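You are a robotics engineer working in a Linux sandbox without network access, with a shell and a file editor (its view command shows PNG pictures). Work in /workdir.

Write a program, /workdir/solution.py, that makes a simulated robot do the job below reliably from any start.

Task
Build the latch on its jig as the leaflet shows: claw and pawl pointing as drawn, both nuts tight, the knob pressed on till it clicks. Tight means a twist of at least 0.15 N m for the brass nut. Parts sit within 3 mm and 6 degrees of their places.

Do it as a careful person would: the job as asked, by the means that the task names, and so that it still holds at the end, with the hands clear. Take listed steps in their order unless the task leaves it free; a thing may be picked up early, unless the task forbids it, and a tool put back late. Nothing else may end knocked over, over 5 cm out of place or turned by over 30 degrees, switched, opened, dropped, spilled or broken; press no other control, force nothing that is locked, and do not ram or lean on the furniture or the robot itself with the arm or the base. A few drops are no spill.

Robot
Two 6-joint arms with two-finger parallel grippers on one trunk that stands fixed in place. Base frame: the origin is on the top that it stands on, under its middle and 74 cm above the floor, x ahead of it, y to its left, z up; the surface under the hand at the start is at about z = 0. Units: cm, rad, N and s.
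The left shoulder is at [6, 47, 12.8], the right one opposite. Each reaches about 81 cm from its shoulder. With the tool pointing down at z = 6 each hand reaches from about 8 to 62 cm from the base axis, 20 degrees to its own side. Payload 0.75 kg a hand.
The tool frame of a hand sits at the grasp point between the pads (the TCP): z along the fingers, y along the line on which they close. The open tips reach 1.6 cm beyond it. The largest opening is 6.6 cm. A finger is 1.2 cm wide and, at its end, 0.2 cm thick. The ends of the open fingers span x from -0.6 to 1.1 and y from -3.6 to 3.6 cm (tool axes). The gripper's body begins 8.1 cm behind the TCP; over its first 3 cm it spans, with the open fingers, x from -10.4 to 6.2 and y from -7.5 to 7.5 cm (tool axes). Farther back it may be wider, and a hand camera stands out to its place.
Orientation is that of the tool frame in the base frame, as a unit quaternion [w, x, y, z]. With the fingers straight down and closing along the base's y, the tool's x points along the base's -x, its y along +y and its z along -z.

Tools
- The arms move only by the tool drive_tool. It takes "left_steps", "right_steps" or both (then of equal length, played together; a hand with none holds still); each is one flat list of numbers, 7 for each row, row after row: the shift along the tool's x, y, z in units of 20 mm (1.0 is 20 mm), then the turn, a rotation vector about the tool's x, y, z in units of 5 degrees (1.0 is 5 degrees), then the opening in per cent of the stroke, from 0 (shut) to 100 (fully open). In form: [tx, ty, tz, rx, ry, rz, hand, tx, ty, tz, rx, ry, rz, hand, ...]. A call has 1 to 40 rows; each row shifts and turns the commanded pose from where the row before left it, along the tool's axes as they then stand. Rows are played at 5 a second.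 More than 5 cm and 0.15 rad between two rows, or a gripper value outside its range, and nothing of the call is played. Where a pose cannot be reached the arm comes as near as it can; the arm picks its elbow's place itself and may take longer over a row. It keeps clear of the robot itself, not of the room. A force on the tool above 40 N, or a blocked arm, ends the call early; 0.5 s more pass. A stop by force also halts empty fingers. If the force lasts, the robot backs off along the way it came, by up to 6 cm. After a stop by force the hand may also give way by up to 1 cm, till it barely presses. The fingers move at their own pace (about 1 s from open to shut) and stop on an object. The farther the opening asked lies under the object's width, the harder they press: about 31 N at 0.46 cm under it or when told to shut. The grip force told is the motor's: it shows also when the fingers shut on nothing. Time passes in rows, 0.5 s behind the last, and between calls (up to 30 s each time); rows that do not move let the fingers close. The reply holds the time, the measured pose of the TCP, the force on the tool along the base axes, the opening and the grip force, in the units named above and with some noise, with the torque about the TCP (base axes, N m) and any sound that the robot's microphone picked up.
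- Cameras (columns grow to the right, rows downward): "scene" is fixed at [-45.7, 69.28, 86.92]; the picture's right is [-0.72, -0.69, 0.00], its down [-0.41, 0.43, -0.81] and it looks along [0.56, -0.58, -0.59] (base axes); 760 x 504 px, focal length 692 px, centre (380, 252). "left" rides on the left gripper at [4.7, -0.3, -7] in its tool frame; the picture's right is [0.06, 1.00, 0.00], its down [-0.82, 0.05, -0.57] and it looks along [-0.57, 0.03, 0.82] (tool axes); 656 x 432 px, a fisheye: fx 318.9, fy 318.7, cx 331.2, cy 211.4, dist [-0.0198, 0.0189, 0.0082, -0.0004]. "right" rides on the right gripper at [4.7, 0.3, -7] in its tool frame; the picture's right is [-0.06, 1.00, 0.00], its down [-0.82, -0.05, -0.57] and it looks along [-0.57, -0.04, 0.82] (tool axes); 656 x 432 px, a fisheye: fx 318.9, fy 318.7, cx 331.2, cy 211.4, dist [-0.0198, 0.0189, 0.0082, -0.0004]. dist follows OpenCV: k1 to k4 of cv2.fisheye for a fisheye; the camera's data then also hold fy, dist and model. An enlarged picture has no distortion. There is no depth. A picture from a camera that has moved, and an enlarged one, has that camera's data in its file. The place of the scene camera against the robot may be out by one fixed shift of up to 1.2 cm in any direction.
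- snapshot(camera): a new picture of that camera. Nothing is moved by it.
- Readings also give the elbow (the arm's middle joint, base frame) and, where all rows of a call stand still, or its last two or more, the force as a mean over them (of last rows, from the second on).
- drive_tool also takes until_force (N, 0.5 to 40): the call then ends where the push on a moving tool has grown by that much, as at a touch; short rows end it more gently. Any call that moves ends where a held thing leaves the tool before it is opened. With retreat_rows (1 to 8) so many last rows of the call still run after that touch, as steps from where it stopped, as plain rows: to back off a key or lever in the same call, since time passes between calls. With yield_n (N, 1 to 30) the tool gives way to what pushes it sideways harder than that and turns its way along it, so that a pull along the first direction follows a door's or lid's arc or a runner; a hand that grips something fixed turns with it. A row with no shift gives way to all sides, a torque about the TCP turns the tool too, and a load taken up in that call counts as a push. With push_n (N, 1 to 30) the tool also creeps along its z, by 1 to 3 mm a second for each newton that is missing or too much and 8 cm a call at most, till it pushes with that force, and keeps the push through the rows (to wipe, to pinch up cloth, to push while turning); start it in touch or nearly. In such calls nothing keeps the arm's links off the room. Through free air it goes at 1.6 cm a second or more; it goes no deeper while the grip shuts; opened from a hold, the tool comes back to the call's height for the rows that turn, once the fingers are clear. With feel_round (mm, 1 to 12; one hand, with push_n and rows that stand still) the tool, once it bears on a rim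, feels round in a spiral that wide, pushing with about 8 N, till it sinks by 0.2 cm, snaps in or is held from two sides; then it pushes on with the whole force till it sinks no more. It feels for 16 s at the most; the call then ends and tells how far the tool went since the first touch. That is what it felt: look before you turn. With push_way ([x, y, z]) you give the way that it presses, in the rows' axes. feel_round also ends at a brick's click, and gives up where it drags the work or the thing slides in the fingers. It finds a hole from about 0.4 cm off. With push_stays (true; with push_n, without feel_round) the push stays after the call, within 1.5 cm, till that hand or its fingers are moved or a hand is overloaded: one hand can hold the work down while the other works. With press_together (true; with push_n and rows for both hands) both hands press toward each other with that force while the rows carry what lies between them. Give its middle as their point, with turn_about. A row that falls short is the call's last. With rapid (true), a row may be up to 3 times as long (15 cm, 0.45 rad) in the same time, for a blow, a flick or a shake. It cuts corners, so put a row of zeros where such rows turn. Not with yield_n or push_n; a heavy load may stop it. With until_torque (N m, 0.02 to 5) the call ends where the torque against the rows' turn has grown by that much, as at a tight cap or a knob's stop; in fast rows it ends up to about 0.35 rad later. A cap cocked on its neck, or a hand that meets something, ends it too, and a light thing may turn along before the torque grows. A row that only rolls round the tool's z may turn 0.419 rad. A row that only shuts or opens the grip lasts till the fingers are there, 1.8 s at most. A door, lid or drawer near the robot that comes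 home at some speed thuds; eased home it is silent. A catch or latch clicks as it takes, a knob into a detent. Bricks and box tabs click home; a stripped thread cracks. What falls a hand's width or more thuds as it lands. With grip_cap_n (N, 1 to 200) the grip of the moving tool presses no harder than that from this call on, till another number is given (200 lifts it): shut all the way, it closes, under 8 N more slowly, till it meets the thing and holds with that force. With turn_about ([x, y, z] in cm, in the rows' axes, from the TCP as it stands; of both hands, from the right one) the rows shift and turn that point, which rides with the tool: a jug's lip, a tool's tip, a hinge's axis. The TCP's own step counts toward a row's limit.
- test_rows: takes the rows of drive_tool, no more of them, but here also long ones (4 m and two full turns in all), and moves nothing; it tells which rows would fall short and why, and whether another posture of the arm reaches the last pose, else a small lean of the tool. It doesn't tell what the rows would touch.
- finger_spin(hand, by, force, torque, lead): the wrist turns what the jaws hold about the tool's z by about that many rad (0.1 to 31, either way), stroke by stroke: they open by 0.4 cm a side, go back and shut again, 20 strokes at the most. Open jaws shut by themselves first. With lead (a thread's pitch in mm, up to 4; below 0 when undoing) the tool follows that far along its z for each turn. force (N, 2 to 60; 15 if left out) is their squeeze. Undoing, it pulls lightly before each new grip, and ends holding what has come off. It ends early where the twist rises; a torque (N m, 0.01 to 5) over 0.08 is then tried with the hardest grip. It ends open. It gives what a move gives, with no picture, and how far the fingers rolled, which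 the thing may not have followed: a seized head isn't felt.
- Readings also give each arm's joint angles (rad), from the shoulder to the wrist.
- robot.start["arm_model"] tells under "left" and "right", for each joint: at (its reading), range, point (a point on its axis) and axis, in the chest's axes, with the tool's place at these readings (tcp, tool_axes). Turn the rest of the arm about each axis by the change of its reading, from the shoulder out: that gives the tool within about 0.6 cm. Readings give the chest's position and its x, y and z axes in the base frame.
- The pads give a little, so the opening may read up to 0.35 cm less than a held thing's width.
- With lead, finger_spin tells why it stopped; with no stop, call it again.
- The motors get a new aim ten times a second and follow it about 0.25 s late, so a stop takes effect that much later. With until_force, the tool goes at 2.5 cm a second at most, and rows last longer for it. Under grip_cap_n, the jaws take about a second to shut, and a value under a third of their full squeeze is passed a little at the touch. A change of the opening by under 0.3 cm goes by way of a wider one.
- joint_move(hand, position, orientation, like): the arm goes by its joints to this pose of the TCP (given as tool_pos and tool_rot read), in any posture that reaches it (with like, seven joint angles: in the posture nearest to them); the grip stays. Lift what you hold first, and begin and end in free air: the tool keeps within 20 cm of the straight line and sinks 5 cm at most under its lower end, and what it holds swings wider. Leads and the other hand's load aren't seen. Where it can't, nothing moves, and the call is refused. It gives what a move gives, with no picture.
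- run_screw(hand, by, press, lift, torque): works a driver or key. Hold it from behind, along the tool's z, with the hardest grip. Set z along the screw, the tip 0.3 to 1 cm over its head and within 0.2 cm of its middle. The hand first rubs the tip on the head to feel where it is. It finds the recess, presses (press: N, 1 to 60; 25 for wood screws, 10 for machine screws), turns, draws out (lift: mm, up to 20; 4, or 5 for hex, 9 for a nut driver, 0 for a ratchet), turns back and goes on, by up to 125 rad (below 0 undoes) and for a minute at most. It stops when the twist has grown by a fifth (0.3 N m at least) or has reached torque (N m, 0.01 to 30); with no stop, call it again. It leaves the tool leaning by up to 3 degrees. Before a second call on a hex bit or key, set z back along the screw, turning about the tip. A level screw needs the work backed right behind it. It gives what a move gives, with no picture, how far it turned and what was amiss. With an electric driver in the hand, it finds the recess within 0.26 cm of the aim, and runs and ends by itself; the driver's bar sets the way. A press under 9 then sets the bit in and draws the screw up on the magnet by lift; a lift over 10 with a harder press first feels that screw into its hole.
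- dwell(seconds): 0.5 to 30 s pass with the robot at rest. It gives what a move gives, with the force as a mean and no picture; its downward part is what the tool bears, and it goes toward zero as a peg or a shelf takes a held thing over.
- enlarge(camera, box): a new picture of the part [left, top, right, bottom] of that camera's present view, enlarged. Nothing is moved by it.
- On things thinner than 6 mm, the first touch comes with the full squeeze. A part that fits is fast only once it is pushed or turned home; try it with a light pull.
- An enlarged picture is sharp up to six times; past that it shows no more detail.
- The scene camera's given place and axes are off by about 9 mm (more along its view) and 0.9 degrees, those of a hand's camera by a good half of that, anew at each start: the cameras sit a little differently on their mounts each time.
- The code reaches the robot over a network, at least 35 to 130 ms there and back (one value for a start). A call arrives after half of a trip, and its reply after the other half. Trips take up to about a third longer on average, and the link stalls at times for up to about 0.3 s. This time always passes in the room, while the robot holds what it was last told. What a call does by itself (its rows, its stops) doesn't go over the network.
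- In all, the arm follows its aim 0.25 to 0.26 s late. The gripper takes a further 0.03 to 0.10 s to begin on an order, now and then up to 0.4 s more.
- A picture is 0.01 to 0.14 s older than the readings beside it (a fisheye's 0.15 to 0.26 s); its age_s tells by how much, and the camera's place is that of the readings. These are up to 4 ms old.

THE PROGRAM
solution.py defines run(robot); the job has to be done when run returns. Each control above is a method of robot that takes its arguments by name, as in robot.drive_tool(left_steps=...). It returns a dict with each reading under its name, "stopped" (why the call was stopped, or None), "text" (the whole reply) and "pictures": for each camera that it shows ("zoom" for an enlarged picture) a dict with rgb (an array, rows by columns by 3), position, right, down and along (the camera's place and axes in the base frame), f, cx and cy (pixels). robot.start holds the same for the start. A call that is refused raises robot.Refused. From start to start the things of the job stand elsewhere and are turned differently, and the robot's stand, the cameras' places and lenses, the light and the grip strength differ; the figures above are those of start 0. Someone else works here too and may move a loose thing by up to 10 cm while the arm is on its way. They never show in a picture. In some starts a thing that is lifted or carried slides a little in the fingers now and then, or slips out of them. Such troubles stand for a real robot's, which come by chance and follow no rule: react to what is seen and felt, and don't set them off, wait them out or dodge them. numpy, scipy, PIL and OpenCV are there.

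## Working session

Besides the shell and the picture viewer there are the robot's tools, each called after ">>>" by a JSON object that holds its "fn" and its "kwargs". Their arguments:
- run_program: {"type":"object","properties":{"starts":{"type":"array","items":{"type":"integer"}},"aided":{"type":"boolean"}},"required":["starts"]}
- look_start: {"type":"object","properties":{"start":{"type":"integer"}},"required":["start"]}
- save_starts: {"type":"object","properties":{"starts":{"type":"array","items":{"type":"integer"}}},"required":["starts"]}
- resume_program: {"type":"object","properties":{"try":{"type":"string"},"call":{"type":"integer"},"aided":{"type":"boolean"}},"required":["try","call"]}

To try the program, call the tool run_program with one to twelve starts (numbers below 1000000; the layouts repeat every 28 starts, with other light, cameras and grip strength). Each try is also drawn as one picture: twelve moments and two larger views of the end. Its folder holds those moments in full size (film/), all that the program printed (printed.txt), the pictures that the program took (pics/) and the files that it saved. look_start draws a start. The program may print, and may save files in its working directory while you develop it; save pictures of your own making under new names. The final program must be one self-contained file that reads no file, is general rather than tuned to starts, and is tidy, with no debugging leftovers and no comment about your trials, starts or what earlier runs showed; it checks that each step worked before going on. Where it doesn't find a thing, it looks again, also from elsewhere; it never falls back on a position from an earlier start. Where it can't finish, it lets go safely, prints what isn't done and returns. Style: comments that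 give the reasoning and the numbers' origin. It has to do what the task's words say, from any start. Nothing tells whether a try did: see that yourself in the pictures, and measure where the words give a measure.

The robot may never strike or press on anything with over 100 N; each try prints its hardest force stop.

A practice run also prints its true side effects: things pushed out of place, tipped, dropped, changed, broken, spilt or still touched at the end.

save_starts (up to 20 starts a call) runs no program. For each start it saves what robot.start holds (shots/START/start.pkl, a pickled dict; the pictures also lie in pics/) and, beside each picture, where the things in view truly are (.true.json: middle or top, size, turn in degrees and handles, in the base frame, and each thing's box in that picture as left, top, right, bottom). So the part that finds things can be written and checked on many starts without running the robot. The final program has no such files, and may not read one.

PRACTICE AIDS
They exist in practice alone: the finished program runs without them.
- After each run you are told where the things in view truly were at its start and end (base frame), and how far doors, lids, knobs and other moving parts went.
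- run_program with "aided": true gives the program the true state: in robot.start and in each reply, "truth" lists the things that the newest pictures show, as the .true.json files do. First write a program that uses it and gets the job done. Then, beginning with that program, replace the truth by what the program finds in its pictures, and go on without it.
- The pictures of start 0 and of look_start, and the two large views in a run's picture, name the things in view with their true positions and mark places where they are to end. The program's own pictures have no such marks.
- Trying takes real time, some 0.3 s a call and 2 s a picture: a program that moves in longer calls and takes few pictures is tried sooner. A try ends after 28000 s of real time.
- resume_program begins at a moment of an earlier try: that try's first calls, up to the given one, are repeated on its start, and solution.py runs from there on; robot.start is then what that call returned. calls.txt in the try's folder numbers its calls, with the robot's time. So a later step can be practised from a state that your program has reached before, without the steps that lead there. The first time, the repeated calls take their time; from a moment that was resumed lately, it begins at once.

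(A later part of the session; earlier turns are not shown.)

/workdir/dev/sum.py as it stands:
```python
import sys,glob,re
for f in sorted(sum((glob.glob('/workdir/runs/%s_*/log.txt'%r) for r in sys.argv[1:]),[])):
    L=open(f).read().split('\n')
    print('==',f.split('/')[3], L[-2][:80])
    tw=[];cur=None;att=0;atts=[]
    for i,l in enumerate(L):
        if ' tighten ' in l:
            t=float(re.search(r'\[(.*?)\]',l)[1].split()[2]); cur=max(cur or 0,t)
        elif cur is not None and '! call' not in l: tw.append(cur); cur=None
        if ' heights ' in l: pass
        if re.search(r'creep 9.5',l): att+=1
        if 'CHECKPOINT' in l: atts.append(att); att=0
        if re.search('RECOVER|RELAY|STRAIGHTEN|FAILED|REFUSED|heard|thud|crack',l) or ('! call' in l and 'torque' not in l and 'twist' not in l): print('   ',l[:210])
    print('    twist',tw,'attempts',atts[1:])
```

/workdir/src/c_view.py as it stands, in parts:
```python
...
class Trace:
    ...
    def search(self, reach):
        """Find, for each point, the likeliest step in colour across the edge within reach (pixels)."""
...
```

>>> {"fn": "run_program", "kwargs": {"starts": [260,261,262,263,264,265,266,267,268,269,270,271]}}

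```text
start 260: the program ran to its end; ended at 1080 s after 593 calls; force stops 0; side effects: none; picture: runs/042_start260/film.png
truly, at the start (base frame, cm): latch bracket middle [22.9, 27.6, 1.6], turned -105.0 degrees; pivot bolt middle [29.9, 12.2, 1.8], turned -69.0 degrees; pivot bolt middle [20.7, 1.8, 1.8], turned 160.0 degrees; forked claw middle [25.9, -20.2, 0.4], turned 89.0 degrees; latch pawl middle [38.6, -44.7, 1.0], turned 130.0 degrees; cover strap middle [40.8, -26.5, 1.4], turned -125.0 degrees; brass nut middle [25.0, -37.7, 0.8], turned -98.0 degrees; brass nut middle [24.3, -29.2, 0.8], turned 20.0 degrees; release knob middle [37.1, 5.8, 1.3], turned -100.0 degrees; strap rest middle [40.8, -26.5, 0.6], turned -125.0 degrees; leaflet middle [53.1, 3.7, 13.3], turned -93.0 degrees; bracket rest middle [32.3, 27.6, 0.6], turned -54.0 degrees
truly, at the end (base frame, cm): latch bracket middle [33.4, -6.9, 4.1], turned -90.0 degrees; pivot bolt middle [33.3, -10.7, 4.0], turned -95.0 degrees; pivot bolt middle [32.6, -3.9, 4.0], turned 86.0 degrees; forked claw middle [31.6, -10.5, 3.7], turned -91.0 degrees; latch pawl middle [33.9, -4.9, 4.3], turned -88.0 degrees; cover strap middle [32.9, -7.3, 4.3], turned -84.0 degrees; brass nut middle [33.3, -10.7, 5.3], turned -137.0 degrees; brass nut middle [32.6, -3.9, 5.3], turned 136.0 degrees; release knob middle [35.3, -2.1, 5.4], turned -100.0 degrees; bracket rest middle [32.3, 27.6, 0.6], turned -54.0 degrees; strap rest middle [40.8, -26.6, 0.6], turned -125.0 degrees

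start 261: the program ran to its end; ended at 1290 s after 687 calls; force stops 0; side effects: none; picture: runs/042_start261/film.png
truly, at the start (base frame, cm): latch bracket middle [18.9, 23.2, 2.3], turned -91.0 degrees; pivot bolt middle [29.7, 20.2, 1.8], turned -67.0 degrees; pivot bolt middle [9.8, 4.8, 1.8], turned -102.0 degrees; forked claw middle [37.3, 11.2, 0.4], turned 45.0 degrees; latch pawl middle [15.5, -11.5, 1.0], turned 173.0 degrees; cover strap middle [29.7, -15.4, 1.4], turned -99.0 degrees; brass nut middle [17.6, 7.2, 0.8], turned -131.0 degrees; brass nut middle [15.8, -27.1, 0.8], turned -159.0 degrees; release knob middle [13.7, -1.3, 1.3], turned 115.0 degrees; strap rest middle [29.7, -15.4, 0.6], turned -99.0 degrees; leaflet middle [52.5, 4.7, 13.3], turned -90.0 degrees; bracket rest middle [14.7, 24.2, 0.6], turned -65.0 degrees
truly, at the end (base frame, cm): latch bracket middle [28.5, 3.0, 4.1], turned -91.0 degrees; pivot bolt middle [27.6, 6.1, 4.0], turned 86.0 degrees; forked claw middle [26.6, -0.5, 3.7], turned -91.0 degrees; latch pawl middle [28.9, 5.1, 4.3], turned -89.0 degrees; cover strap middle [27.9, 2.7, 4.3], turned 96.0 degrees; brass nut middle [27.6, 6.1, 5.3], turned 175.0 degrees; brass nut middle [28.3, -0.7, 5.3], turned -19.0 degrees; release knob middle [30.4, 8.0, 5.4], turned 144.0 degrees; bracket rest middle [14.6, 24.2, 0.6], turned -65.0 degrees; strap rest middle [29.8, -15.5, 0.6], turned -100.0 degrees

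start 262: the program ran to its end; ended at 1120 s after 689 calls; force stops 0; side effects: none; picture: runs/042_start262/film.png
truly, at the start (base frame, cm): latch bracket middle [26.9, 12.3, 2.0], turned 149.0 degrees; pivot bolt middle [11.4, -0.9, 1.8], turned -14.0 degrees; pivot bolt middle [41.4, -0.7, 1.8], turned -99.0 degrees; forked claw middle [20.2, -2.2, 0.4], turned 99.0 degrees; latch pawl middle [32.4, -22.2, 1.0], turned 22.0 degrees; cover strap middle [39.5, -36.6, 1.4], turned -72.0 degrees; brass nut middle [23.9, -17.7, 0.8], turned -100.0 degrees; brass nut middle [18.7, -12.3, 0.8], turned -25.0 degrees; release knob middle [26.3, -31.5, 1.3], turned 131.0 degrees; strap rest middle [39.5, -36.6, 0.6], turned -72.0 degrees; leaflet middle [54.9, -15.3, 13.3], turned -87.0 degrees; bracket rest middle [23.4, 17.7, 0.6], turned -99.0 degrees
truly, at the end (base frame, cm): latch bracket middle [33.4, -6.9, 4.1], turned -89.0 degrees; pivot bolt middle [32.6, -3.9, 4.0], turned -154.0 degrees; pivot bolt middle [33.3, -10.7, 4.0], turned -154.0 degrees; forked claw middle [31.6, -10.5, 3.7], turned -90.0 degrees; latch pawl middle [33.9, -4.9, 4.3], turned -88.0 degrees; cover strap middle [33.0, -7.3, 4.3], turned 96.0 degrees; brass nut middle [33.3, -10.7, 5.3], turned 142.0 degrees; brass nut middle [32.6, -3.9, 5.3], turned -99.0 degrees; release knob middle [35.3, -2.0, 5.4], turned -64.0 degrees; strap rest middle [39.5, -36.7, 0.6], turned -72.0 degrees; bracket rest middle [23.4, 17.8, 0.6], turned -98.0 degrees; leaflet middle [54.9, -15.3, 13.3], turned -87.0 degrees

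start 263: the program ran to its end; ended at 1172 s after 715 calls; force stops 0; side effects: none; picture: runs/042_start263/film.png
truly, at the start (base frame, cm): latch bracket middle [22.0, 23.6, 1.6], turned -26.0 degrees; pivot bolt middle [12.7, -10.2, 1.8], turned -31.0 degrees; pivot bolt middle [39.1, 10.2, 1.8], turned -111.0 degrees; forked claw middle [44.4, -47.2, 0.4], turned 150.0 degrees; latch pawl middle [23.5, -45.6, 1.0], turned -6.0 degrees; cover strap middle [44.7, -34.8, 1.4], turned -112.0 degrees; brass nut middle [18.3, -1.5, 0.8], turned 64.0 degrees; brass nut middle [19.8, -11.1, 0.8], turned 97.0 degrees; release knob middle [31.6, -29.9, 1.3], turned -91.0 degrees; strap rest middle [44.7, -34.8, 0.6], turned -112.0 degrees; leaflet middle [56.2, -3.1, 13.3], turned -91.0 degrees; bracket rest middle [29.6, 26.1, 0.6], turned -66.0 degrees
truly, at the end (base frame, cm): latch bracket middle [33.5, -6.9, 4.1], turned -90.0 degrees; pivot bolt middle [32.6, -3.9, 4.0], turned 86.0 degrees; pivot bolt middle [33.3, -10.7, 4.0], turned 145.0 degrees; forked claw middle [31.5, -10.5, 3.7], turned -90.0 degrees; latch pawl middle [33.9, -4.9, 4.3], turned -89.0 degrees; cover strap middle [33.0, -7.3, 4.3], turned -84.0 degrees; brass nut middle [32.6, -3.9, 5.3], turned -33.0 degrees; brass nut middle [33.3, -10.7, 5.3], turned 125.0 degrees; release knob middle [35.4, -2.1, 5.4], turned 14.0 degrees; strap rest middle [44.7, -34.8, 0.6], turned -112.0 degrees; bracket rest middle [29.6, 26.1, 0.6], turned -66.0 degrees

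start 264: the program ran to its end; ended at 1107 s after 627 calls; force stops 0; side effects: none; picture: runs/042_start264/film.png
truly, at the start (base frame, cm): latch bracket middle [30.4, 14.6, 1.1], turned -170.0 degrees; pivot bolt middle [24.2, -35.0, 1.8], turned -175.0 degrees; pivot bolt middle [21.9, -20.5, 1.8], turned 95.0 degrees; forked claw middle [12.3, -30.0, 0.4], turned 16.0 degrees; latch pawl middle [25.2, -53.5, 1.0], turned 161.0 degrees; cover strap middle [31.9, -28.5, 1.4], turned -115.0 degrees; brass nut middle [36.3, 4.7, 0.8], turned 56.0 degrees; brass nut middle [12.8, -13.4, 0.8], turned -171.0 degrees; release knob middle [18.6, -26.5, 1.3], turned -65.0 degrees; strap rest middle [31.9, -28.5, 0.6], turned -115.0 degrees
truly, at the end (base frame, cm): latch bracket middle [33.4, -11.9, 4.1], turned -90.0 degrees; pivot bolt middle [32.6, -8.9, 4.0], turned -154.0 degrees; pivot bolt middle [33.3, -15.7, 4.0], turned 26.0 degrees; forked claw middle [31.6, -15.5, 3.7], turned -90.0 degrees; latch pawl middle [33.9, -9.9, 4.3], turned -89.0 degrees; cover strap middle [33.0, -12.3, 4.3], turned -84.0 degrees; brass nut middle [33.3, -15.7, 5.3], turned -106.0 degrees; brass nut middle [32.6, -8.9, 5.3], turned -44.0 degrees; release knob middle [35.3, -7.1, 5.4], turned -170.0 degrees; strap rest middle [31.8, -28.5, 0.6], turned -115.0 degrees; leaflet middle [57.4, -16.5, 13.3], turned -91.0 degrees; bracket rest middle [21.8, 9.9, 0.6], turned -89.0 degrees

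start 265: the program ran to its end; ended at 1017 s after 556 calls; force stops 0; side effects: none; picture: runs/042_start265/film.png
truly, at the start (base frame, cm): latch bracket middle [38.3, 36.1, 2.3], turned 141.0 degrees; pivot bolt middle [26.9, 10.8, 1.8], turned -156.0 degrees; pivot bolt middle [26.3, 4.9, 1.8], turned 58.0 degrees; forked claw middle [39.5, -27.4, 0.4], turned -78.0 degrees; latch pawl middle [25.7, -2.1, 1.0], turned -158.0 degrees; cover strap middle [30.7, -20.0, 1.4], turned -64.0 degrees; brass nut middle [16.9, -34.0, 0.8], turned 75.0 degrees; brass nut middle [41.0, 15.4, 0.8], turned -15.0 degrees; release knob middle [30.5, 19.6, 1.3], turned 177.0 degrees; strap rest middle [30.7, -20.0, 0.6], turned -64.0 degrees; bracket rest middle [35.8, 34.1, 0.6], turned -87.0 degrees; leaflet middle [61.0, 7.4, 13.3], turned -90.0 degrees
truly, at the end (base frame, cm): latch bracket middle [38.5, 3.0, 4.1], turned -91.0 degrees; pivot bolt middle [37.6, 6.1, 4.0], turned -154.0 degrees; pivot bolt middle [38.3, -0.7, 4.0], turned 26.0 degrees; forked claw middle [36.6, -0.5, 3.7], turned -90.0 degrees; latch pawl middle [38.9, 5.1, 4.3], turned -91.0 degrees; cover strap middle [37.9, 2.7, 4.3], turned 96.0 degrees; brass nut middle [38.3, -0.7, 5.3], turned 120.0 degrees; brass nut middle [37.6, 6.1, 5.3], turned 90.0 degrees; release knob middle [40.4, 7.9, 5.4], turned -3.0 degrees; bracket rest middle [35.8, 34.2, 0.6], turned -87.0 degrees; strap rest middle [30.6, -20.1, 0.6], turned -64.0 degrees

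start 266: the program ran to its end; ended at 1184 s after 662 calls; force stops 0; side effects: none; picture: runs/042_start266/film.png
truly, at the start (base frame, cm): latch bracket middle [18.7, 7.9, 1.5], turned -147.0 degrees; pivot bolt middle [41.6, 8.1, 1.8], turned 70.0 degrees; pivot bolt middle [30.0, 17.5, 1.8], turned -167.0 degrees; forked claw middle [20.4, 3.2, 0.4], turned 73.0 degrees; latch pawl middle [19.7, -32.2, 1.0], turned 141.0 degrees; cover strap middle [32.0, -12.4, 1.4], turned -70.0 degrees; brass nut middle [39.6, -14.7, 0.8], turned -90.0 degrees; brass nut middle [41.9, -35.3, 0.8], turned 131.0 degrees; release knob middle [7.3, -4.9, 1.3], turned -95.0 degrees; strap rest middle [32.0, -12.4, 0.6], turned -70.0 degrees; leaflet middle [57.4, 3.0, 13.3], turned -90.0 degrees; bracket rest middle [33.0, 30.0, 0.6], turned -90.0 degrees
truly, at the end (base frame, cm): latch bracket middle [33.5, 3.0, 4.1], turned -91.0 degrees; pivot bolt middle [33.3, -0.7, 4.0], turned 26.0 degrees; pivot bolt middle [32.6, 6.1, 4.0], turned 86.0 degrees; forked claw middle [31.6, -0.5, 3.7], turned -91.0 degrees; latch pawl middle [34.0, 5.1, 4.3], turned -90.0 degrees; cover strap middle [32.9, 2.7, 4.3], turned -85.0 degrees; brass nut middle [32.6, 6.1, 5.3], turned 153.0 degrees; brass nut middle [33.3, -0.7, 5.3], turned 59.0 degrees; release knob middle [35.4, 7.9, 5.4], turned -81.0 degrees; bracket rest middle [33.0, 30.0, 0.6], turned -90.0 degrees; strap rest middle [31.9, -12.4, 0.6], turned -70.0 degrees

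start 267: the program ran to its end; ended at 1167 s after 644 calls; force stops 0; side effects: none; picture: runs/042_start267/film.png
truly, at the start (base frame, cm): latch bracket middle [42.2, 28.4, 2.3], turned -102.0 degrees; pivot bolt middle [34.3, -19.7, 1.8], turned -55.0 degrees; pivot bolt middle [25.6, -10.1, 1.8], turned 158.0 degrees; forked claw middle [16.0, 0.3, 0.4], turned -75.0 degrees; latch pawl middle [24.0, -16.8, 1.0], turned -173.0 degrees; cover strap middle [32.1, -30.9, 1.4], turned -57.0 degrees; brass nut middle [4.9, 11.4, 0.8], turned 12.0 degrees; brass nut middle [10.2, -26.5, 0.8], turned -33.0 degrees; release knob middle [18.2, -26.9, 1.3], turned -164.0 degrees; bracket rest middle [44.1, 24.6, 0.6], turned -113.0 degrees; strap rest middle [32.1, -30.9, 0.6], turned -57.0 degrees; leaflet middle [55.1, -7.9, 13.3], turned -89.0 degrees
truly, at the end (base frame, cm): latch bracket middle [33.5, -2.0, 4.1], turned -90.0 degrees; pivot bolt middle [32.6, 1.1, 4.0], turned 86.0 degrees; pivot bolt middle [33.3, -5.7, 4.0], turned 87.0 degrees; forked claw middle [31.6, -5.6, 3.7], turned -90.0 degrees; latch pawl middle [33.9, 0.1, 4.3], turned -91.0 degrees; cover strap middle [32.9, -2.3, 4.3], turned 96.0 degrees; brass nut middle [32.6, 1.1, 5.3], turned 84.0 degrees; brass nut middle [33.3, -5.7, 5.3], turned -123.0 degrees; release knob middle [35.4, 2.9, 5.4], turned 14.0 degrees; strap rest middle [32.1, -30.9, 0.6], turned -57.0 degrees; bracket rest middle [44.1, 24.6, 0.6], turned -112.0 degrees; leaflet middle [55.1, -7.9, 13.3], turned -89.0 degrees

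start 268: the program ran to its end; ended at 1218 s after 672 calls; force stops 0; side effects: none; picture: runs/042_start268/film.png
truly, at the start (base frame, cm): latch bracket middle [31.2, 17.1, 1.1], turned 103.0 degrees; pivot bolt middle [41.7, -2.6, 1.8], turned 74.0 degrees; pivot bolt middle [17.3, -8.9, 1.8], turned 110.0 degrees; forked claw middle [21.2, -27.5, 0.4], turned 119.0 degrees; latch pawl middle [35.4, -10.8, 1.0], turned 45.0 degrees; cover strap middle [45.7, -25.0, 1.4], turned -87.0 degrees; brass nut middle [33.3, -18.3, 0.8], turned -80.0 degrees; brass nut middle [40.2, -31.6, 0.8], turned -48.0 degrees; release knob middle [21.1, -2.7, 1.3], turned -23.0 degrees; bracket rest middle [38.3, 20.8, 0.6], turned -78.0 degrees; leaflet middle [56.7, 2.6, 13.3], turned -88.0 degrees; strap rest middle [45.7, -25.0, 0.6], turned -87.0 degrees
truly, at the end (base frame, cm): latch bracket middle [33.4, 3.1, 4.1], turned -89.0 degrees; pivot bolt middle [33.3, -0.7, 4.0], turned 87.0 degrees; pivot bolt middle [32.6, 6.1, 4.0], turned -34.0 degrees; forked claw middle [31.5, -0.5, 3.7], turned -90.0 degrees; latch pawl middle [33.9, 5.1, 4.3], turned -91.0 degrees; cover strap middle [33.0, 2.7, 4.3], turned 96.0 degrees; brass nut middle [32.6, 6.1, 5.3], turned 176.0 degrees; brass nut middle [33.3, -0.7, 5.3], turned -99.0 degrees; release knob middle [35.4, 7.9, 5.4], turned -133.0 degrees; strap rest middle [45.7, -25.0, 0.6], turned -87.0 degrees; bracket rest middle [38.3, 20.8, 0.6], turned -78.0 degrees

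start 269: the program ran to its end; ended at 1163 s after 700 calls; force stops 0; side effects: none; picture: runs/042_start269/film.png
truly, at the start (base frame, cm): latch bracket middle [15.9, 25.5, 1.1], turned 113.0 degrees; pivot bolt middle [11.0, -6.7, 1.8], turned -78.0 degrees; pivot bolt middle [17.1, -8.9, 1.8], turned 75.0 degrees; forked claw middle [31.7, 17.8, 0.4], turned 145.0 degrees; latch pawl middle [5.8, -22.9, 1.0], turned -91.0 degrees; cover strap middle [28.9, -14.3, 1.4], turned -78.0 degrees; brass nut middle [37.4, -29.9, 0.8], turned -176.0 degrees; brass nut middle [22.1, 6.4, 0.8], turned 159.0 degrees; release knob middle [25.9, 13.6, 1.3], turned -3.0 degrees; strap rest middle [28.9, -14.3, 0.6], turned -78.0 degrees; bracket rest middle [33.0, 30.0, 0.6], turned -90.0 degrees; leaflet middle [57.4, 1.5, 13.3], turned -89.0 degrees
truly, at the end (base frame, cm): latch bracket middle [33.4, 3.1, 4.1], turned -89.0 degrees; pivot bolt middle [32.6, 6.1, 4.0], turned -94.0 degrees; pivot bolt middle [33.3, -0.7, 4.0], turned -94.0 degrees; forked claw middle [31.6, -0.5, 3.7], turned -90.0 degrees; latch pawl middle [33.9, 5.1, 4.3], turned -90.0 degrees; cover strap middle [32.9, 2.7, 4.3], turned -84.0 degrees; brass nut middle [33.3, -0.7, 5.3], turned 68.0 degrees; brass nut middle [32.6, 6.1, 5.3], turned -21.0 degrees; release knob middle [35.4, 7.9, 5.4], turned 73.0 degrees; bracket rest middle [33.0, 30.0, 0.6], turned -90.0 degrees; strap rest middle [28.9, -14.4, 0.6], turned -78.0 degrees

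start 270: the program ran to its end; ended at 1037 s after 619 calls; force stops 0; side effects: none; picture: runs/042_start270/film.png
truly, at the start (base frame, cm): latch bracket middle [17.6, 18.7, 1.1], turned -178.0 degrees; pivot bolt middle [22.1, 3.6, 1.8], turned 150.0 degrees; pivot bolt middle [43.6, 12.8, 1.8], turned 171.0 degrees; forked claw middle [50.2, -35.1, 0.4], turned 82.0 degrees; latch pawl middle [11.7, -14.6, 1.0], turned 13.0 degrees; cover strap middle [40.5, -17.1, 1.4], turned -52.0 degrees; brass nut middle [42.9, 1.0, 0.8], turned 57.0 degrees; brass nut middle [20.1, -22.3, 0.8], turned -99.0 degrees; release knob middle [25.5, -17.8, 1.3], turned 129.0 degrees; strap rest middle [40.5, -17.1, 0.6], turned -52.0 degrees; bracket rest middle [33.0, 25.0, 0.6], turned -90.0 degrees; leaflet middle [57.4, -2.0, 13.3], turned -90.0 degrees
truly, at the end (base frame, cm): latch bracket middle [33.5, -1.9, 4.1], turned -90.0 degrees; pivot bolt middle [32.6, 1.1, 4.0], turned -33.0 degrees; pivot bolt middle [33.3, -5.7, 4.0], turned 85.0 degrees; forked claw middle [31.6, -5.5, 3.7], turned -90.0 degrees; latch pawl middle [33.9, 0.1, 4.3], turned -89.0 degrees; cover strap middle [32.9, -2.3, 4.3], turned 96.0 degrees; brass nut middle [33.3, -5.7, 5.3], turned 110.0 degrees; brass nut middle [32.6, 1.1, 5.3], turned -149.0 degrees; release knob middle [35.4, 2.9, 5.4], turned -111.0 degrees; bracket rest middle [33.0, 25.0, 0.6], turned -90.0 degrees; strap rest middle [40.5, -17.2, 0.6], turned -52.0 degrees

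start 271: the program ran to its end; ended at 1348 s after 788 calls; force stops 0; side effects: none; picture: runs/042_start271/film.png
truly, at the start (base frame, cm): latch bracket middle [23.9, 24.5, 1.6], turned -4.0 degrees; pivot bolt middle [41.9, -11.0, 1.8], turned -107.0 degrees; pivot bolt middle [13.8, 2.1, 1.8], turned 82.0 degrees; forked claw middle [20.9, 3.3, 0.4], turned 177.0 degrees; latch pawl middle [22.9, -10.0, 1.0], turned 81.0 degrees; cover strap middle [37.6, -27.5, 1.4], turned -72.0 degrees; brass nut middle [41.9, -20.2, 0.8], turned 164.0 degrees; brass nut middle [24.8, 9.2, 0.8], turned 150.0 degrees; release knob middle [19.0, -29.0, 1.3], turned -105.0 degrees; bracket rest middle [33.2, 21.1, 0.6], turned -117.0 degrees; leaflet middle [56.6, 6.2, 13.3], turned -92.0 degrees; strap rest middle [37.6, -27.5, 0.6], turned -72.0 degrees
truly, at the end (base frame, cm): latch bracket middle [33.5, 3.0, 4.1], turned -90.0 degrees; pivot bolt middle [32.6, 6.1, 4.0], turned -94.0 degrees; pivot bolt middle [33.3, -0.7, 4.0], turned -35.0 degrees; forked claw middle [31.6, -0.5, 3.7], turned -90.0 degrees; latch pawl middle [33.9, 5.1, 4.3], turned -90.0 degrees; cover strap middle [32.9, 2.7, 4.3], turned 96.0 degrees; brass nut middle [33.3, -0.7, 5.3], turned 90.0 degrees; brass nut middle [32.6, 6.1, 5.3], turned 153.0 degrees; release knob middle [35.4, 7.9, 5.4], turned 59.0 degrees; strap rest middle [37.6, -27.5, 0.6], turned -72.0 degrees; bracket rest middle [33.2, 21.1, 0.6], turned -117.0 degrees
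```

```bash
cd /workdir; python3 dev/sum.py 042 | cut -c1-190
```

```text
== 042_start260  1080 END wall 1631 cpu 241
     1062   ! call 585 drive_tool None | left joints allow a turn about the tool's z of: [5.585, -0.349] / heard: snap
    twist [0.32, 0.4] attempts [2, 5, 1, 2, 1, 3, 1, 1, 2]
== 042_start261  1290 END wall 1934 cpu 371
      268 RELAY bracket left 6.83 6.00 [301.55 279.74   0.  ] 16.55 0.00
      524 RECOVER Missing('the claw is lost from sight')
     1273   ! call 679 drive_tool None | left joints allow a turn about the tool's z of: [4.189, -1.745] / heard: snap
    twist [0.29, 0.42] attempts [2, 2, 1, 1, 2, 3, 2, 1, 4]
== 042_start262  1120 END wall 1709 cpu 255
     1102   ! call 680 drive_tool None | right joints allow a turn about the tool's z of: [5.236, -0.698] / heard: snap
    twist [0.36, 0.39] attempts [3, 12, 1, 1, 1, 2, 1, 1, 3]
== 042_start263  1172 END wall 1663 cpu 231
      374 RELAY bracket left 1.09 0.00 [201.55 129.74   0.  ] 7.71 0.00
     1155   ! call 707 drive_tool None | right joints allow a turn about the tool's z of: [5.236, -0.698] / heard: snap
    twist [0.38, 0.39] attempts [2, 8, 1, 2, 2, 2, 1, 1, 1]
== 042_start264  1106 END wall 1628 cpu 249
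      227 RECOVER Missing('the bolt is lost from sight')
      776 RELAY right nut left 0.63 0.00 [205.   0.   0.] 0.01 0.00
     1091   ! call 619 drive_tool None | right joints allow a turn about the tool's z of: [2.269, -3.665] / heard: snap
    twist [0.39, 0.43] attempts [3, 1, 1, 1, 1, 1, 1, 2, 2]
== 042_start265  1016 END wall 1487 cpu 200
      925   ! call 513 drive_tool None | right hand out of reach, approached as far as the arm can: row 1 (row 1: the arm can't take that pose from this posture; short by 0.0 cm and 0.052 ra
     1001   ! call 548 drive_tool None | left joints allow a turn about the tool's z of: [0.524, -5.411] / heard: snap
    twist [0.29, 0.41] attempts [3, 2, 1, 2, 1, 1, 2, 1, 1]
== 042_start266  1184 END wall 1709 cpu 250
      619 RELAY left nut right 0.63 0.00 [205.   0.   0.] 0.01 0.00
    twist [0.36, 0.37] attempts [3, 2, 1, 2, 1, 1, 2, 2, 3]
== 042_start267  1166 END wall 1660 cpu 230
     1149   ! call 636 drive_tool None | right joints allow a turn about the tool's z of: [5.585, -0.349] / heard: snap
    twist [0.43, 0.39] attempts [3, 1, 1, 2, 2, 2, 1, 1, 6]
== 042_start268  1218 END wall 1760 cpu 285
      623 RELAY left nut right 0.66 0.00 [130.  50.   0.] 0.01 0.00
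     1056 RECOVER Missing('the knob is lost from sight')
     1204   ! call 664 drive_tool None | left joints allow a turn about the tool's z of: [2.094, -3.84] / heard: snap
    twist [0.38, 0.39] attempts [6, 4, 1, 2, 1, 1, 1, 1, 1]
== 042_start269  1163 END wall 1735 cpu 266
      123 RECOVER Trouble('the fingers did not close well on the bolt')
     1149   ! call 692 drive_tool None | left joints allow a turn about the tool's z of: [4.189, -1.745] / heard: snap
    twist [0.36, 0.29] attempts [2, 7, 1, 2, 1, 1, 1, 2, 3]
== 042_start270  1037 END wall 1469 cpu 182
      739 RELAY right nut left 1.58 0.11 [155. -25.   0.] 0.01 0.00
     1023   ! call 612 drive_tool None | right joints allow a turn about the tool's z of: [5.585, -0.349] / heard: snap
    twist [0.29, 0.32] attempts [1, 5, 2, 1, 1, 1, 1, 2, 1]
== 042_start271  1348 END wall 1949 cpu 339
      123 RECOVER Missing('the bolt is lost from sight')
      254 RELAY right bolt left 4.13 1.78 [158.06 -48.24   1.71] 101.00 11.00
      408 RELAY bracket left 1.31 0.11 [150.26 196.55   0.  ] 5.65 0.00
     1331   ! call 780 drive_tool None | right joints allow a turn about the tool's z of: [5.411, -0.524] / heard: snap
    twist [0.38, 0.39] attempts [4, 4, 1, 3, 3, 1, 1, 2, 2]
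```

```bash
cd /workdir; for s in 269 271; do awk '/CHECKPOINT bearings/{f=1} f' runs/042_start$s/log.txt | cut -c1-170 | head -32; echo; done; python3 - <<'E'
import glob,re,numpy as np
for name in ('left bolt','right bolt'):
    A=[]
    for f in sorted(glob.glob('/workdir/runs/0[34]*_start*/log.txt')):
        for l in open(f):
            m=re.search(r'INSPECT %s \[(.*?)\] \[(.*?)\] (\S+) (\S+)'%name,l)
            if m:
                v=list(map(float,m.group(1).split()))+[float(m.group(i)) for i in (2,3,4)]
                if abs(v[2])<2.5: A.append(v)
    A=np.array(A); print(name,len(A),np.median(A,0).round(2),A.std(0).round(2))
E
grep -h "bolt ok" runs/040_start30[0-5]/log.txt | grep -o "yaw [-0-9]*" | sort | uniq -c | sort -k3 -n
```

```text
   93 CHECKPOINT bearings call 32 wall 163 cpu 25 rss 206 MB
   93 PLAN left bolt left 0.84 0.11 0.08
  111   v13 l bolt ok sup 0.97 shown 1.00 sur 1 [-0.14 -0.29 -0.59] [ 0.19 -0.27  0.53] post 0.97 
  111 refound 0.73
  113 creep 28 [ 1.36 -0.11  0.66]
  115 creep 20 [ 0.68  1.71 -2.49]
  115   v14 l bolt ok sup 0.97 shown 1.00 sur 1 [ 0.25 -0.05  0.39] [ 0.13 -0.01 -0.06] post 0.96 
  116 creep 13 [ 0.39  1.52 -1.11]
  117 creep 8 [ 1.3  -1.86  2.35]
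  119 creep 4 [ 0.83 -0.25  0.87]
  121 grip bolt 18.10 10.80 [-1.02  0.89  2.49  0.   -0.   -0.  ]
  123 RECOVER Trouble('the fingers did not close well on the bolt')
  126 PLAN left bolt left 0.85 0.00 0.09
  135   v15 l bolt ok sup 0.91 shown 1.00 sur 1 [-0.01 -0.43 -0.02] [-0.06 -0.11  4.14] post 0.90 
  135 refound 1.22
  137 creep 28 [-0.15 -0.46  1.04]
  139 creep 20 [-0.02 -0.22  0.25]
  139 STRAYED bolt 0.89 0.96
  139   v16 l bolt ok sup 0.96 shown 1.00 sur 2 [ 0.16 -0.03  0.48] [ 0.04 -0.22  8.  ] post 0.96 
  141 creep 13 [-0.16 -0.03 -1.18]
  142 creep 8 [-0.24 -0.13  0.33]
  143 creep 4 [-0.31 -0.35  0.14]
  146 grip bolt 9.30 10.80 [ 0.51 -0.77  1.91  0.    0.   -0.01]
  149   v17 l bolt ok sup 0.94 shown 0.68 sur 1 [-0.34 -0.55  0.03] [-0.24  0.13  1.78] post 0.94 
  152   v18 l jig ok sup 0.94 shown 0.62 sur 1 [-0.83 -0.05  0.14] [-0.04  0.02  0.15] post 0.93 
  152   v18 l bolt ok sup 0.93 shown 0.67 sur 0 [-0.1   0.04  0.21] [-0.   -0.04  0.64] post 0.94 
  155 creep 9.50 [ 0.54  1.04 -0.25]
  156 creep 7 [-1.42  1.41 -0.92]
  156   v19 l jig ok sup 0.91 shown 0.61 sur 2 [-0.21  0.12 -0.05] [ 0.   -0.12 -0.04] post 0.87 
  156   v19 l bolt ok sup 0.93 shown 0.67 sur 2 [-0.36  0.02  0.08] [ 0.09 -0.12 -0.27] post 0.91 
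  158 creep 5 [-1.28  1.94 -2.02]
  158 miss [2.4]

   88 CHECKPOINT bearings call 29 wall 147 cpu 25 rss 215 MB
   98 PLAN left bolt left 0.65 0.00 0.05
  110   v12 l bolt ok sup 0.94 shown 1.00 sur 1 [ 1.2  -0.04  0.13] [ 0.03 -0.21 -2.15] post 0.94 
  110 refound 1.51
  112 creep 28 [-0.31 -3.07  1.44]
  114 creep 20 [ 0.49 -0.54  0.1 ]
  114   v13 l bolt ok sup 0.94 shown 1.00 sur 2 [-0.47  0.13  0.08] [-0.06 -0.14  0.05] post 0.93 
  116 creep 13 [0.58 0.99 0.23]
  117 creep 8 [0.66 0.91 0.43]
  118 creep 4 [ 0.55  0.32 -0.18]
  120 grip bolt 9.70 10.80 [ 0.45 -0.06  0.79  0.   -0.   -0.  ]
  123 RECOVER Missing('the bolt is lost from sight')
  133   v14 l jig ok sup 0.89 shown 1.00 sur 0 [-0.66  0.44  0.07] [0.04 0.05 0.01] post 0.90 
  133 patch bracket rest 0.00 0.00 0.92 0.96
  133   v14 l bracket rest ok sup 0.92 shown 0.95 sur 1 [ 1.31  1.45 -2.65] [ 0.06 -0.02 -0.13] post 0.90 
  133 patch bolt 101.00 0.00 0.84 1.00
  133 patch bolt 101.00 12.00 0.85 1.00
  133   v14 l bolt ok sup 0.87 shown 1.00 sur 0 [ 0.31  0.57 -3.96] [ 0.04  0.66 -0.2 ] post 0.84 
  139   v15 l jig ok sup 0.93 shown 0.25 sur 0 [-0.01 -0.28  0.03] [-0.01 -0.03 -0.03] post 0.93 
  139 STRAYED bolt 0.72 0.84
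  139   v15 l bolt ok sup 0.84 shown 1.00 sur 1 [ 0.49  0.51 -7.06] [-2.07  0.56 -0.03] post 0.81 
  139 PLAN left bolt right 1.05 0.11 0.08
  157   v16 r bolt ok sup 0.89 shown 1.00 sur 0 [ 0.1   0.65 -0.19] [ 0.01  0.11 -0.64] post 0.88 
  157 refound 0.64
  160 creep 28 [ 0.73 -0.59  0.84]
  161 creep 20 [ 0.92 -1.42  0.43]
  161   v17 r bolt ok sup 0.88 shown 1.00 sur 0 [-0.16 -0.04 -0.39] [ 0.05  0.16 -0.03] post 0.87 
  163 creep 13 [ 1.56  0.4  -0.13]
  165 creep 8 [0.89 0.88 0.3 ]
  166 creep 4 [0.29 0.76 0.12]
  169 grip bolt 9.30 10.80 [-0.24  0.42 -0.05  0.    0.    0.  ]
  171   v18 r bolt ok sup 0.86 shown 0.68 sur 1 [ 0.39 -0.68 -0.02] [ 0.19  0.02 -0.31] post 0.86 

left bolt 84 [-0.04  0.22 -0.25  0.72  0.  ] [0.31 0.39 0.48 0.39 0.99]
right bolt 80 [-0.08  0.1  -0.34  0.62  0.4 ] [0.27 0.39 0.51 0.36 0.78]
      1 yaw -14
      1 yaw -8
      3 yaw -5
      1 yaw -4
      8 yaw -3
     18 yaw -2
     26 yaw -1
     19 yaw -0
     22 yaw 0
     18 yaw 1
      2 yaw 2
      2 yaw 3
      2 yaw 4
      3 yaw 5
      1 yaw 6
      1 yaw 8
      1 yaw 17
```

```bash
cd /workdir; grep -n "  12[0-3] " runs/042_start271/log.txt | cut -c1-200; sed -n 40,44p runs/042_start271/calls.txt | cut -c1-200; awk '/CHECKPOINT left bolt/{f=1} /CHECKPOINT right bolt/{f=0} f' runs/042_start262/log.txt | cut -c1-150 | grep -v "jig ok" | head -150
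```

```text
42:  120 grip bolt 9.70 10.80 [ 0.45 -0.06  0.79  0.   -0.   -0.  ]
43:  123 RECOVER Missing('the bolt is lost from sight')
40 109.9 s drive_tool
41 110.0 s enlarge
42 112.5 s drive_tool
43 113.9 s drive_tool
44 114.0 s enlarge
  181 CHECKPOINT left bolt call 100 wall 301 cpu 51 rss 210 MB
  181 PLAN right bolt right 0.90 0.11 0.03
  187 STRAYED bolt 0.86 0.95
  187   v23 r bolt ok sup 0.95 shown 1.00 sur 4 [ 0.2  -0.11 -0.22] [-0.04  0.16 17.34] post 0.95 
  187 refound 4.36
  191 creep 28 [0.64 0.78 3.21]
  192 creep 20 [-0.34 -0.71 -1.45]
  192   v24 r bolt ok sup 0.95 shown 1.00 sur 1 [-0.14 -0.18 -0.85] [-0.19  0.25  0.08] post 0.95 
  194 creep 13 [-0.42 -0.44 -2.19]
  195 creep 8 [-1.32 -1.41 -2.54]
  196 creep 4 [-0.52 -0.17 -2.1 ]
  198 grip bolt 9.00 10.80 [ 1.54  0.01 -1.36  0.    0.01  0.  ]
  201   v25 r bolt ok sup 0.95 shown 0.58 sur 2 [-0.66 -0.15 -0.27] [-0.53  0.76  0.72] post 0.95 
  205   v26 r bolt ok sup 0.80 shown 0.57 sur 2 [-0.38  0.12 -0.52] [-0.25  0.41 -0.87] post 0.72 
  209 creep 9.50 [-0.07  2.88  1.62]
  210 creep 7 [-0.01  1.61  1.51]
  210   v27 r bolt ok sup 0.82 shown 0.58 sur 2 [-0.25 -0.12 -0.38] [0.25 0.6  0.42] post 0.76 
  214 creep 5 [ 1.09 -0.73 -0.45]
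  214 miss [1.34]
  215 creep 3.50 [ 0.72 -0.28 -1.73]
  215 miss [0.79]
  216 creep 2.50 [ 0.62 -0.47 -1.13]
  216 miss [0.79]
  217 creep 1.50 [ 0.52 -0.57 -0.23]
  217 miss [0.77]
  219 creep 9.50 [0.09 0.68 1.04]
  220 creep 7 [-0.52 -0.01  0.74]
  220   v28 r bolt ok sup 0.82 shown 0.57 sur 0 [-0.01 -0.09 -0.02] [0.17 0.42 0.01] post 0.78 
  224 creep 5 [-0.08 -0.12  0.99]
  224 miss [0.13]
  225 creep 3.50 [-0.04 -0.29 -0.05]
  225 miss [0.32]
  226 creep 2.50 [-0.66 -0.21 -0.05]
  226 miss [0.7]
  227 creep 1.50 [-0.63  0.6  -1.1 ]
  227 miss [0.84]
  230 creep 9.50 [-1.31  2.07  0.74]
  230 creep 7 [-0.77  0.01  0.67]
  230   v29 r bolt ok sup 0.82 shown 0.56 sur 0 [-0.04 -0.04  0.02] [ 0.05  0.12 -0.64] post 0.79 
  234 creep 5 [-0.13 -2.02 -1.58]
  234 miss [2.14]
  236 creep 3.50 [ 0.84 -2.35 -0.41]
  236 miss [2.63]
  236 creep 2.50 [ 1.37 -1.61  0.57]
  236 miss [2.2]
  237 creep 1.50 [ 0.22  0.71 -0.49]
  237 miss [0.75]
  238 down 8.40 [0.22 1.99 0.74] [-1.1 -1.   0.9]
  240 down 6.40 [0.11 1.83 1.72] [0.2 1.3 1.2]
  241 down 3.90 [0.21 2.13 3.72] [0.1 0.5 7.5]
  242   v30 r bolt ok sup 0.82 shown 0.56 sur 1 [-0.05 -0.01  0.1 ] [-0.59 -0.1   0.07] post 0.82 
  242 heights [7.78]
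  247 creep 9.50 [ 0.06 -0.79  0.52]
  248 creep 7 [ 0.85  0.86 -1.4 ]
  248   v31 r bolt ok sup 0.82 shown 0.58 sur 1 [0.31 0.03 0.35] [0.35 0.14 0.82] post 0.81 
  252 creep 5 [0.18 0.55 0.96]
  252 miss [0.59]
  253 creep 3.50 [0.42 0.96 1.57]
  253 miss [1.12]
  254 creep 2.50 [-0.59  0.03 -1.08]
  254 miss [0.62]
  255 down 8.40 [-0.39  1.09  0.78] [1.7 1.5 2.2]
  256 down 6.40 [-0.61  0.97  1.63] [0.6 0.9 2.3]
  257 down 3.90 [-0.51  1.3   3.6 ] [-0.8  1.7  7.4]
  258   v32 r bolt ok sup 0.80 shown 0.58 sur 1 [-0.06  0.1  -0.22] [-0.79 -0.92  0.28] post 0.80 
  258 heights [7.65]
  263 creep 9.50 [-0.02 -0.3   0.36]
  264 creep 7 [0.47 0.   1.16]
  264   v33 r bolt ok sup 0.81 shown 0.57 sur 1 [-0.16 -0.15 -0.18] [ 0.38  0.25 -0.36] post 0.79 
  268 creep 5 [ 0.02 -0.72 -0.52]
  268 miss [0.75]
  269 creep 3.50 [-0.47 -0.18  0.26]
  269 miss [0.54]
  270 creep 2.50 [-0.37 -0.08  0.46]
  270 miss [0.42]
  272 down 8.40 [-0.14  0.67 -0.03] [0.8 2.1 2.6]
  273 down 6.40 [-0.23  0.54  1.09] [-0.5 -1.3  4.9]
  274 down 3.90 [-0.1   0.49  3.29] [-1.  -1.2  9.5]
  275   v34 r bolt ok sup 0.84 shown 0.59 sur 1 [ 0.09 -0.28 -0.37] [-0.62 -0.35  0.43] post 0.81 
  275 heights [7.25]
  280 creep 9.50 [ 0.9   0.07 -0.19]
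  281 creep 7 [ 0.59 -0.64  0.33]
  281   v35 r bolt ok sup 0.82 shown 0.58 sur 1 [0.   0.19 0.06] [-0.43  0.16 -0.19] post 0.80 
  285 creep 5 [ 0.8  -0.17  1.47]
  285 miss [0.84]
  286 creep 3.50 [ 0.29  0.49 -0.51]
  286 miss [0.59]
  287 creep 2.50 [ 0.96 -0.19 -0.37]
  287 miss [1.]
  288 down 8.40 [ 0.56 -0.41 -0.05] [0.9 0.6 2.3]
  290 down 6.40 [ 0.7  -0.16  0.65] [0.2 0.3 4.2]
  291 down 3.90 [0.89 0.16 2.4 ] [-0.4  1.6 11.9]
  292 down 0.00 [1.4  0.8  5.52] [ 0.2  0.5 16.2]
  293   v36 r bolt ok sup 0.83 shown 0.54 sur 1 [-0.46  0.17  0.19] [ 0.04  0.29 -0.36] post 0.83 
  293 heights [6.06]
  298 creep 9.50 [-1.46  0.64 -1.77]
  300 creep 7 [-1.18  0.44 -0.58]
  300   v37 r bolt ok sup 0.85 shown 0.57 sur 0 [ 0.09 -0.06  0.34] [-0.18  0.01 -0.4 ] post 0.82 
  304 creep 5 [-1.23  0.17 -0.75]
  304 miss [1.29]
  304 creep 3.50 [-0.83 -0.69 -1.49]
  304 miss [1.11]
  305 creep 2.50 [-0.54 -1.09 -0.69]
  305 miss [1.28]
  307 down 8.40 [-0.07 -1.96 -1.1 ] [-1.5 -1.7  1.3]
  308 down 6.40 [ 0.52 -0.8   0.25] [ 0.3 -0.3  2.4]
  309 down 3.90 [0.85 0.09 2.2 ] [-0.1  1.3  3.9]
  310 down 0.00 [0.9  0.36 5.84] [-2.2 -0.5 15. ]
  311   v38 r bolt ok sup 0.83 shown 0.53 sur 0 [ 0.02  0.02 -0.06] [-0.01  0.    0.72] post 0.82 
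  311 heights [6.25]
  317 creep 9.50 [0.65 0.91 0.65]
  318 creep 7 [ 0.53  0.43 -0.25]
  318   v39 r bolt ok sup 0.88 shown 0.57 sur 0 [0.13 0.02 0.18] [-0.    0.18 -0.56] post 0.86 
  322 creep 5 [ 0.67 -1.26 -0.23]
  322 miss [1.5]
  323 creep 3.50 [ 0.29 -0.8  -1.71]
  323 miss [0.86]
  324 creep 2.50 [ 0.19 -0.93 -0.88]
  324 miss [0.99]
  325 down 8.40 [-0.28 -0.24 -1.24] [-0.9 -1.5  0.7]
  326 down 6.40 [-0.19 -0.14  0.26] [-0.9 -0.8  2.2]
  328 down 3.90 [ 0.01 -0.04  1.96] [-1.1 -1.1  5.7]
  329 down 0.00 [0.09 0.01 5.58] [-2.2 -1.9 15.4]
  330   v40 r bolt ok sup 0.84 shown 0.58 sur 0 [0.29 0.03 0.11] [-0.11 -0.05 -0.14] post 0.79 
  330 heights [6.83]
  336 creep 9.50 [-2.24  0.26 -1.18]
  337 creep 7 [-1.46  0.68 -0.88]
  337   v41 r bolt ok sup 0.86 shown 0.57 sur 4 [-0.41 -0.16 -0.12] [-0.11 -0.09  0.22] post 0.83 
  342 creep 5 [-1.13  0.05  0.06]
  342 miss [1.19]
  342 creep 3.50 [-0.67 -0.12 -0.17]
  342 miss [0.73]
  343 creep 2.50 [ 0.76  0.31 -0.62]
  343 miss [0.87]
  345 down 8.40 [ 0.85 -0.34  0.33] [0.2 0.1 2.1]
  346 down 6.40 [ 0.65 -0.63  0.83] [1.  2.2 2.2]
  347 down 3.90 [0.84 0.   2.21] [-2.  -2.2  5.2]
  348 down 0.00 [1.75 1.08 5.91] [-0.3  1.2 15. ]
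  349   v42 r bolt ok sup 0.80 shown 0.54 sur 0 [-0.01 -0.09  0.1 ] [-0.13 -0.82  0.62] post 0.78 
  349 heights [6.48]
  355 creep 9.50 [-0.48 -0.33 -0.11]
  356 creep 7 [0.31 1.25 0.34]
  356   v43 r bolt ok sup 0.86 shown 0.58 sur 1 [ 0.04 -0.11  0.13] [ 0.25  0.63 -0.53] post 0.83 
  360 creep 5 [ 0.4   0.32 -0.42]
  360 miss [0.58]
  361 creep 3.50 [-0.08  0.06  0.23]
  361 miss [0.03]
  362 creep 2.50 [-0.67  0.29 -0.13]
  362 miss [0.72]
  363 down 8.40 [-0.46 -0.37  0.67] [0.2 0.8 2.1]
```

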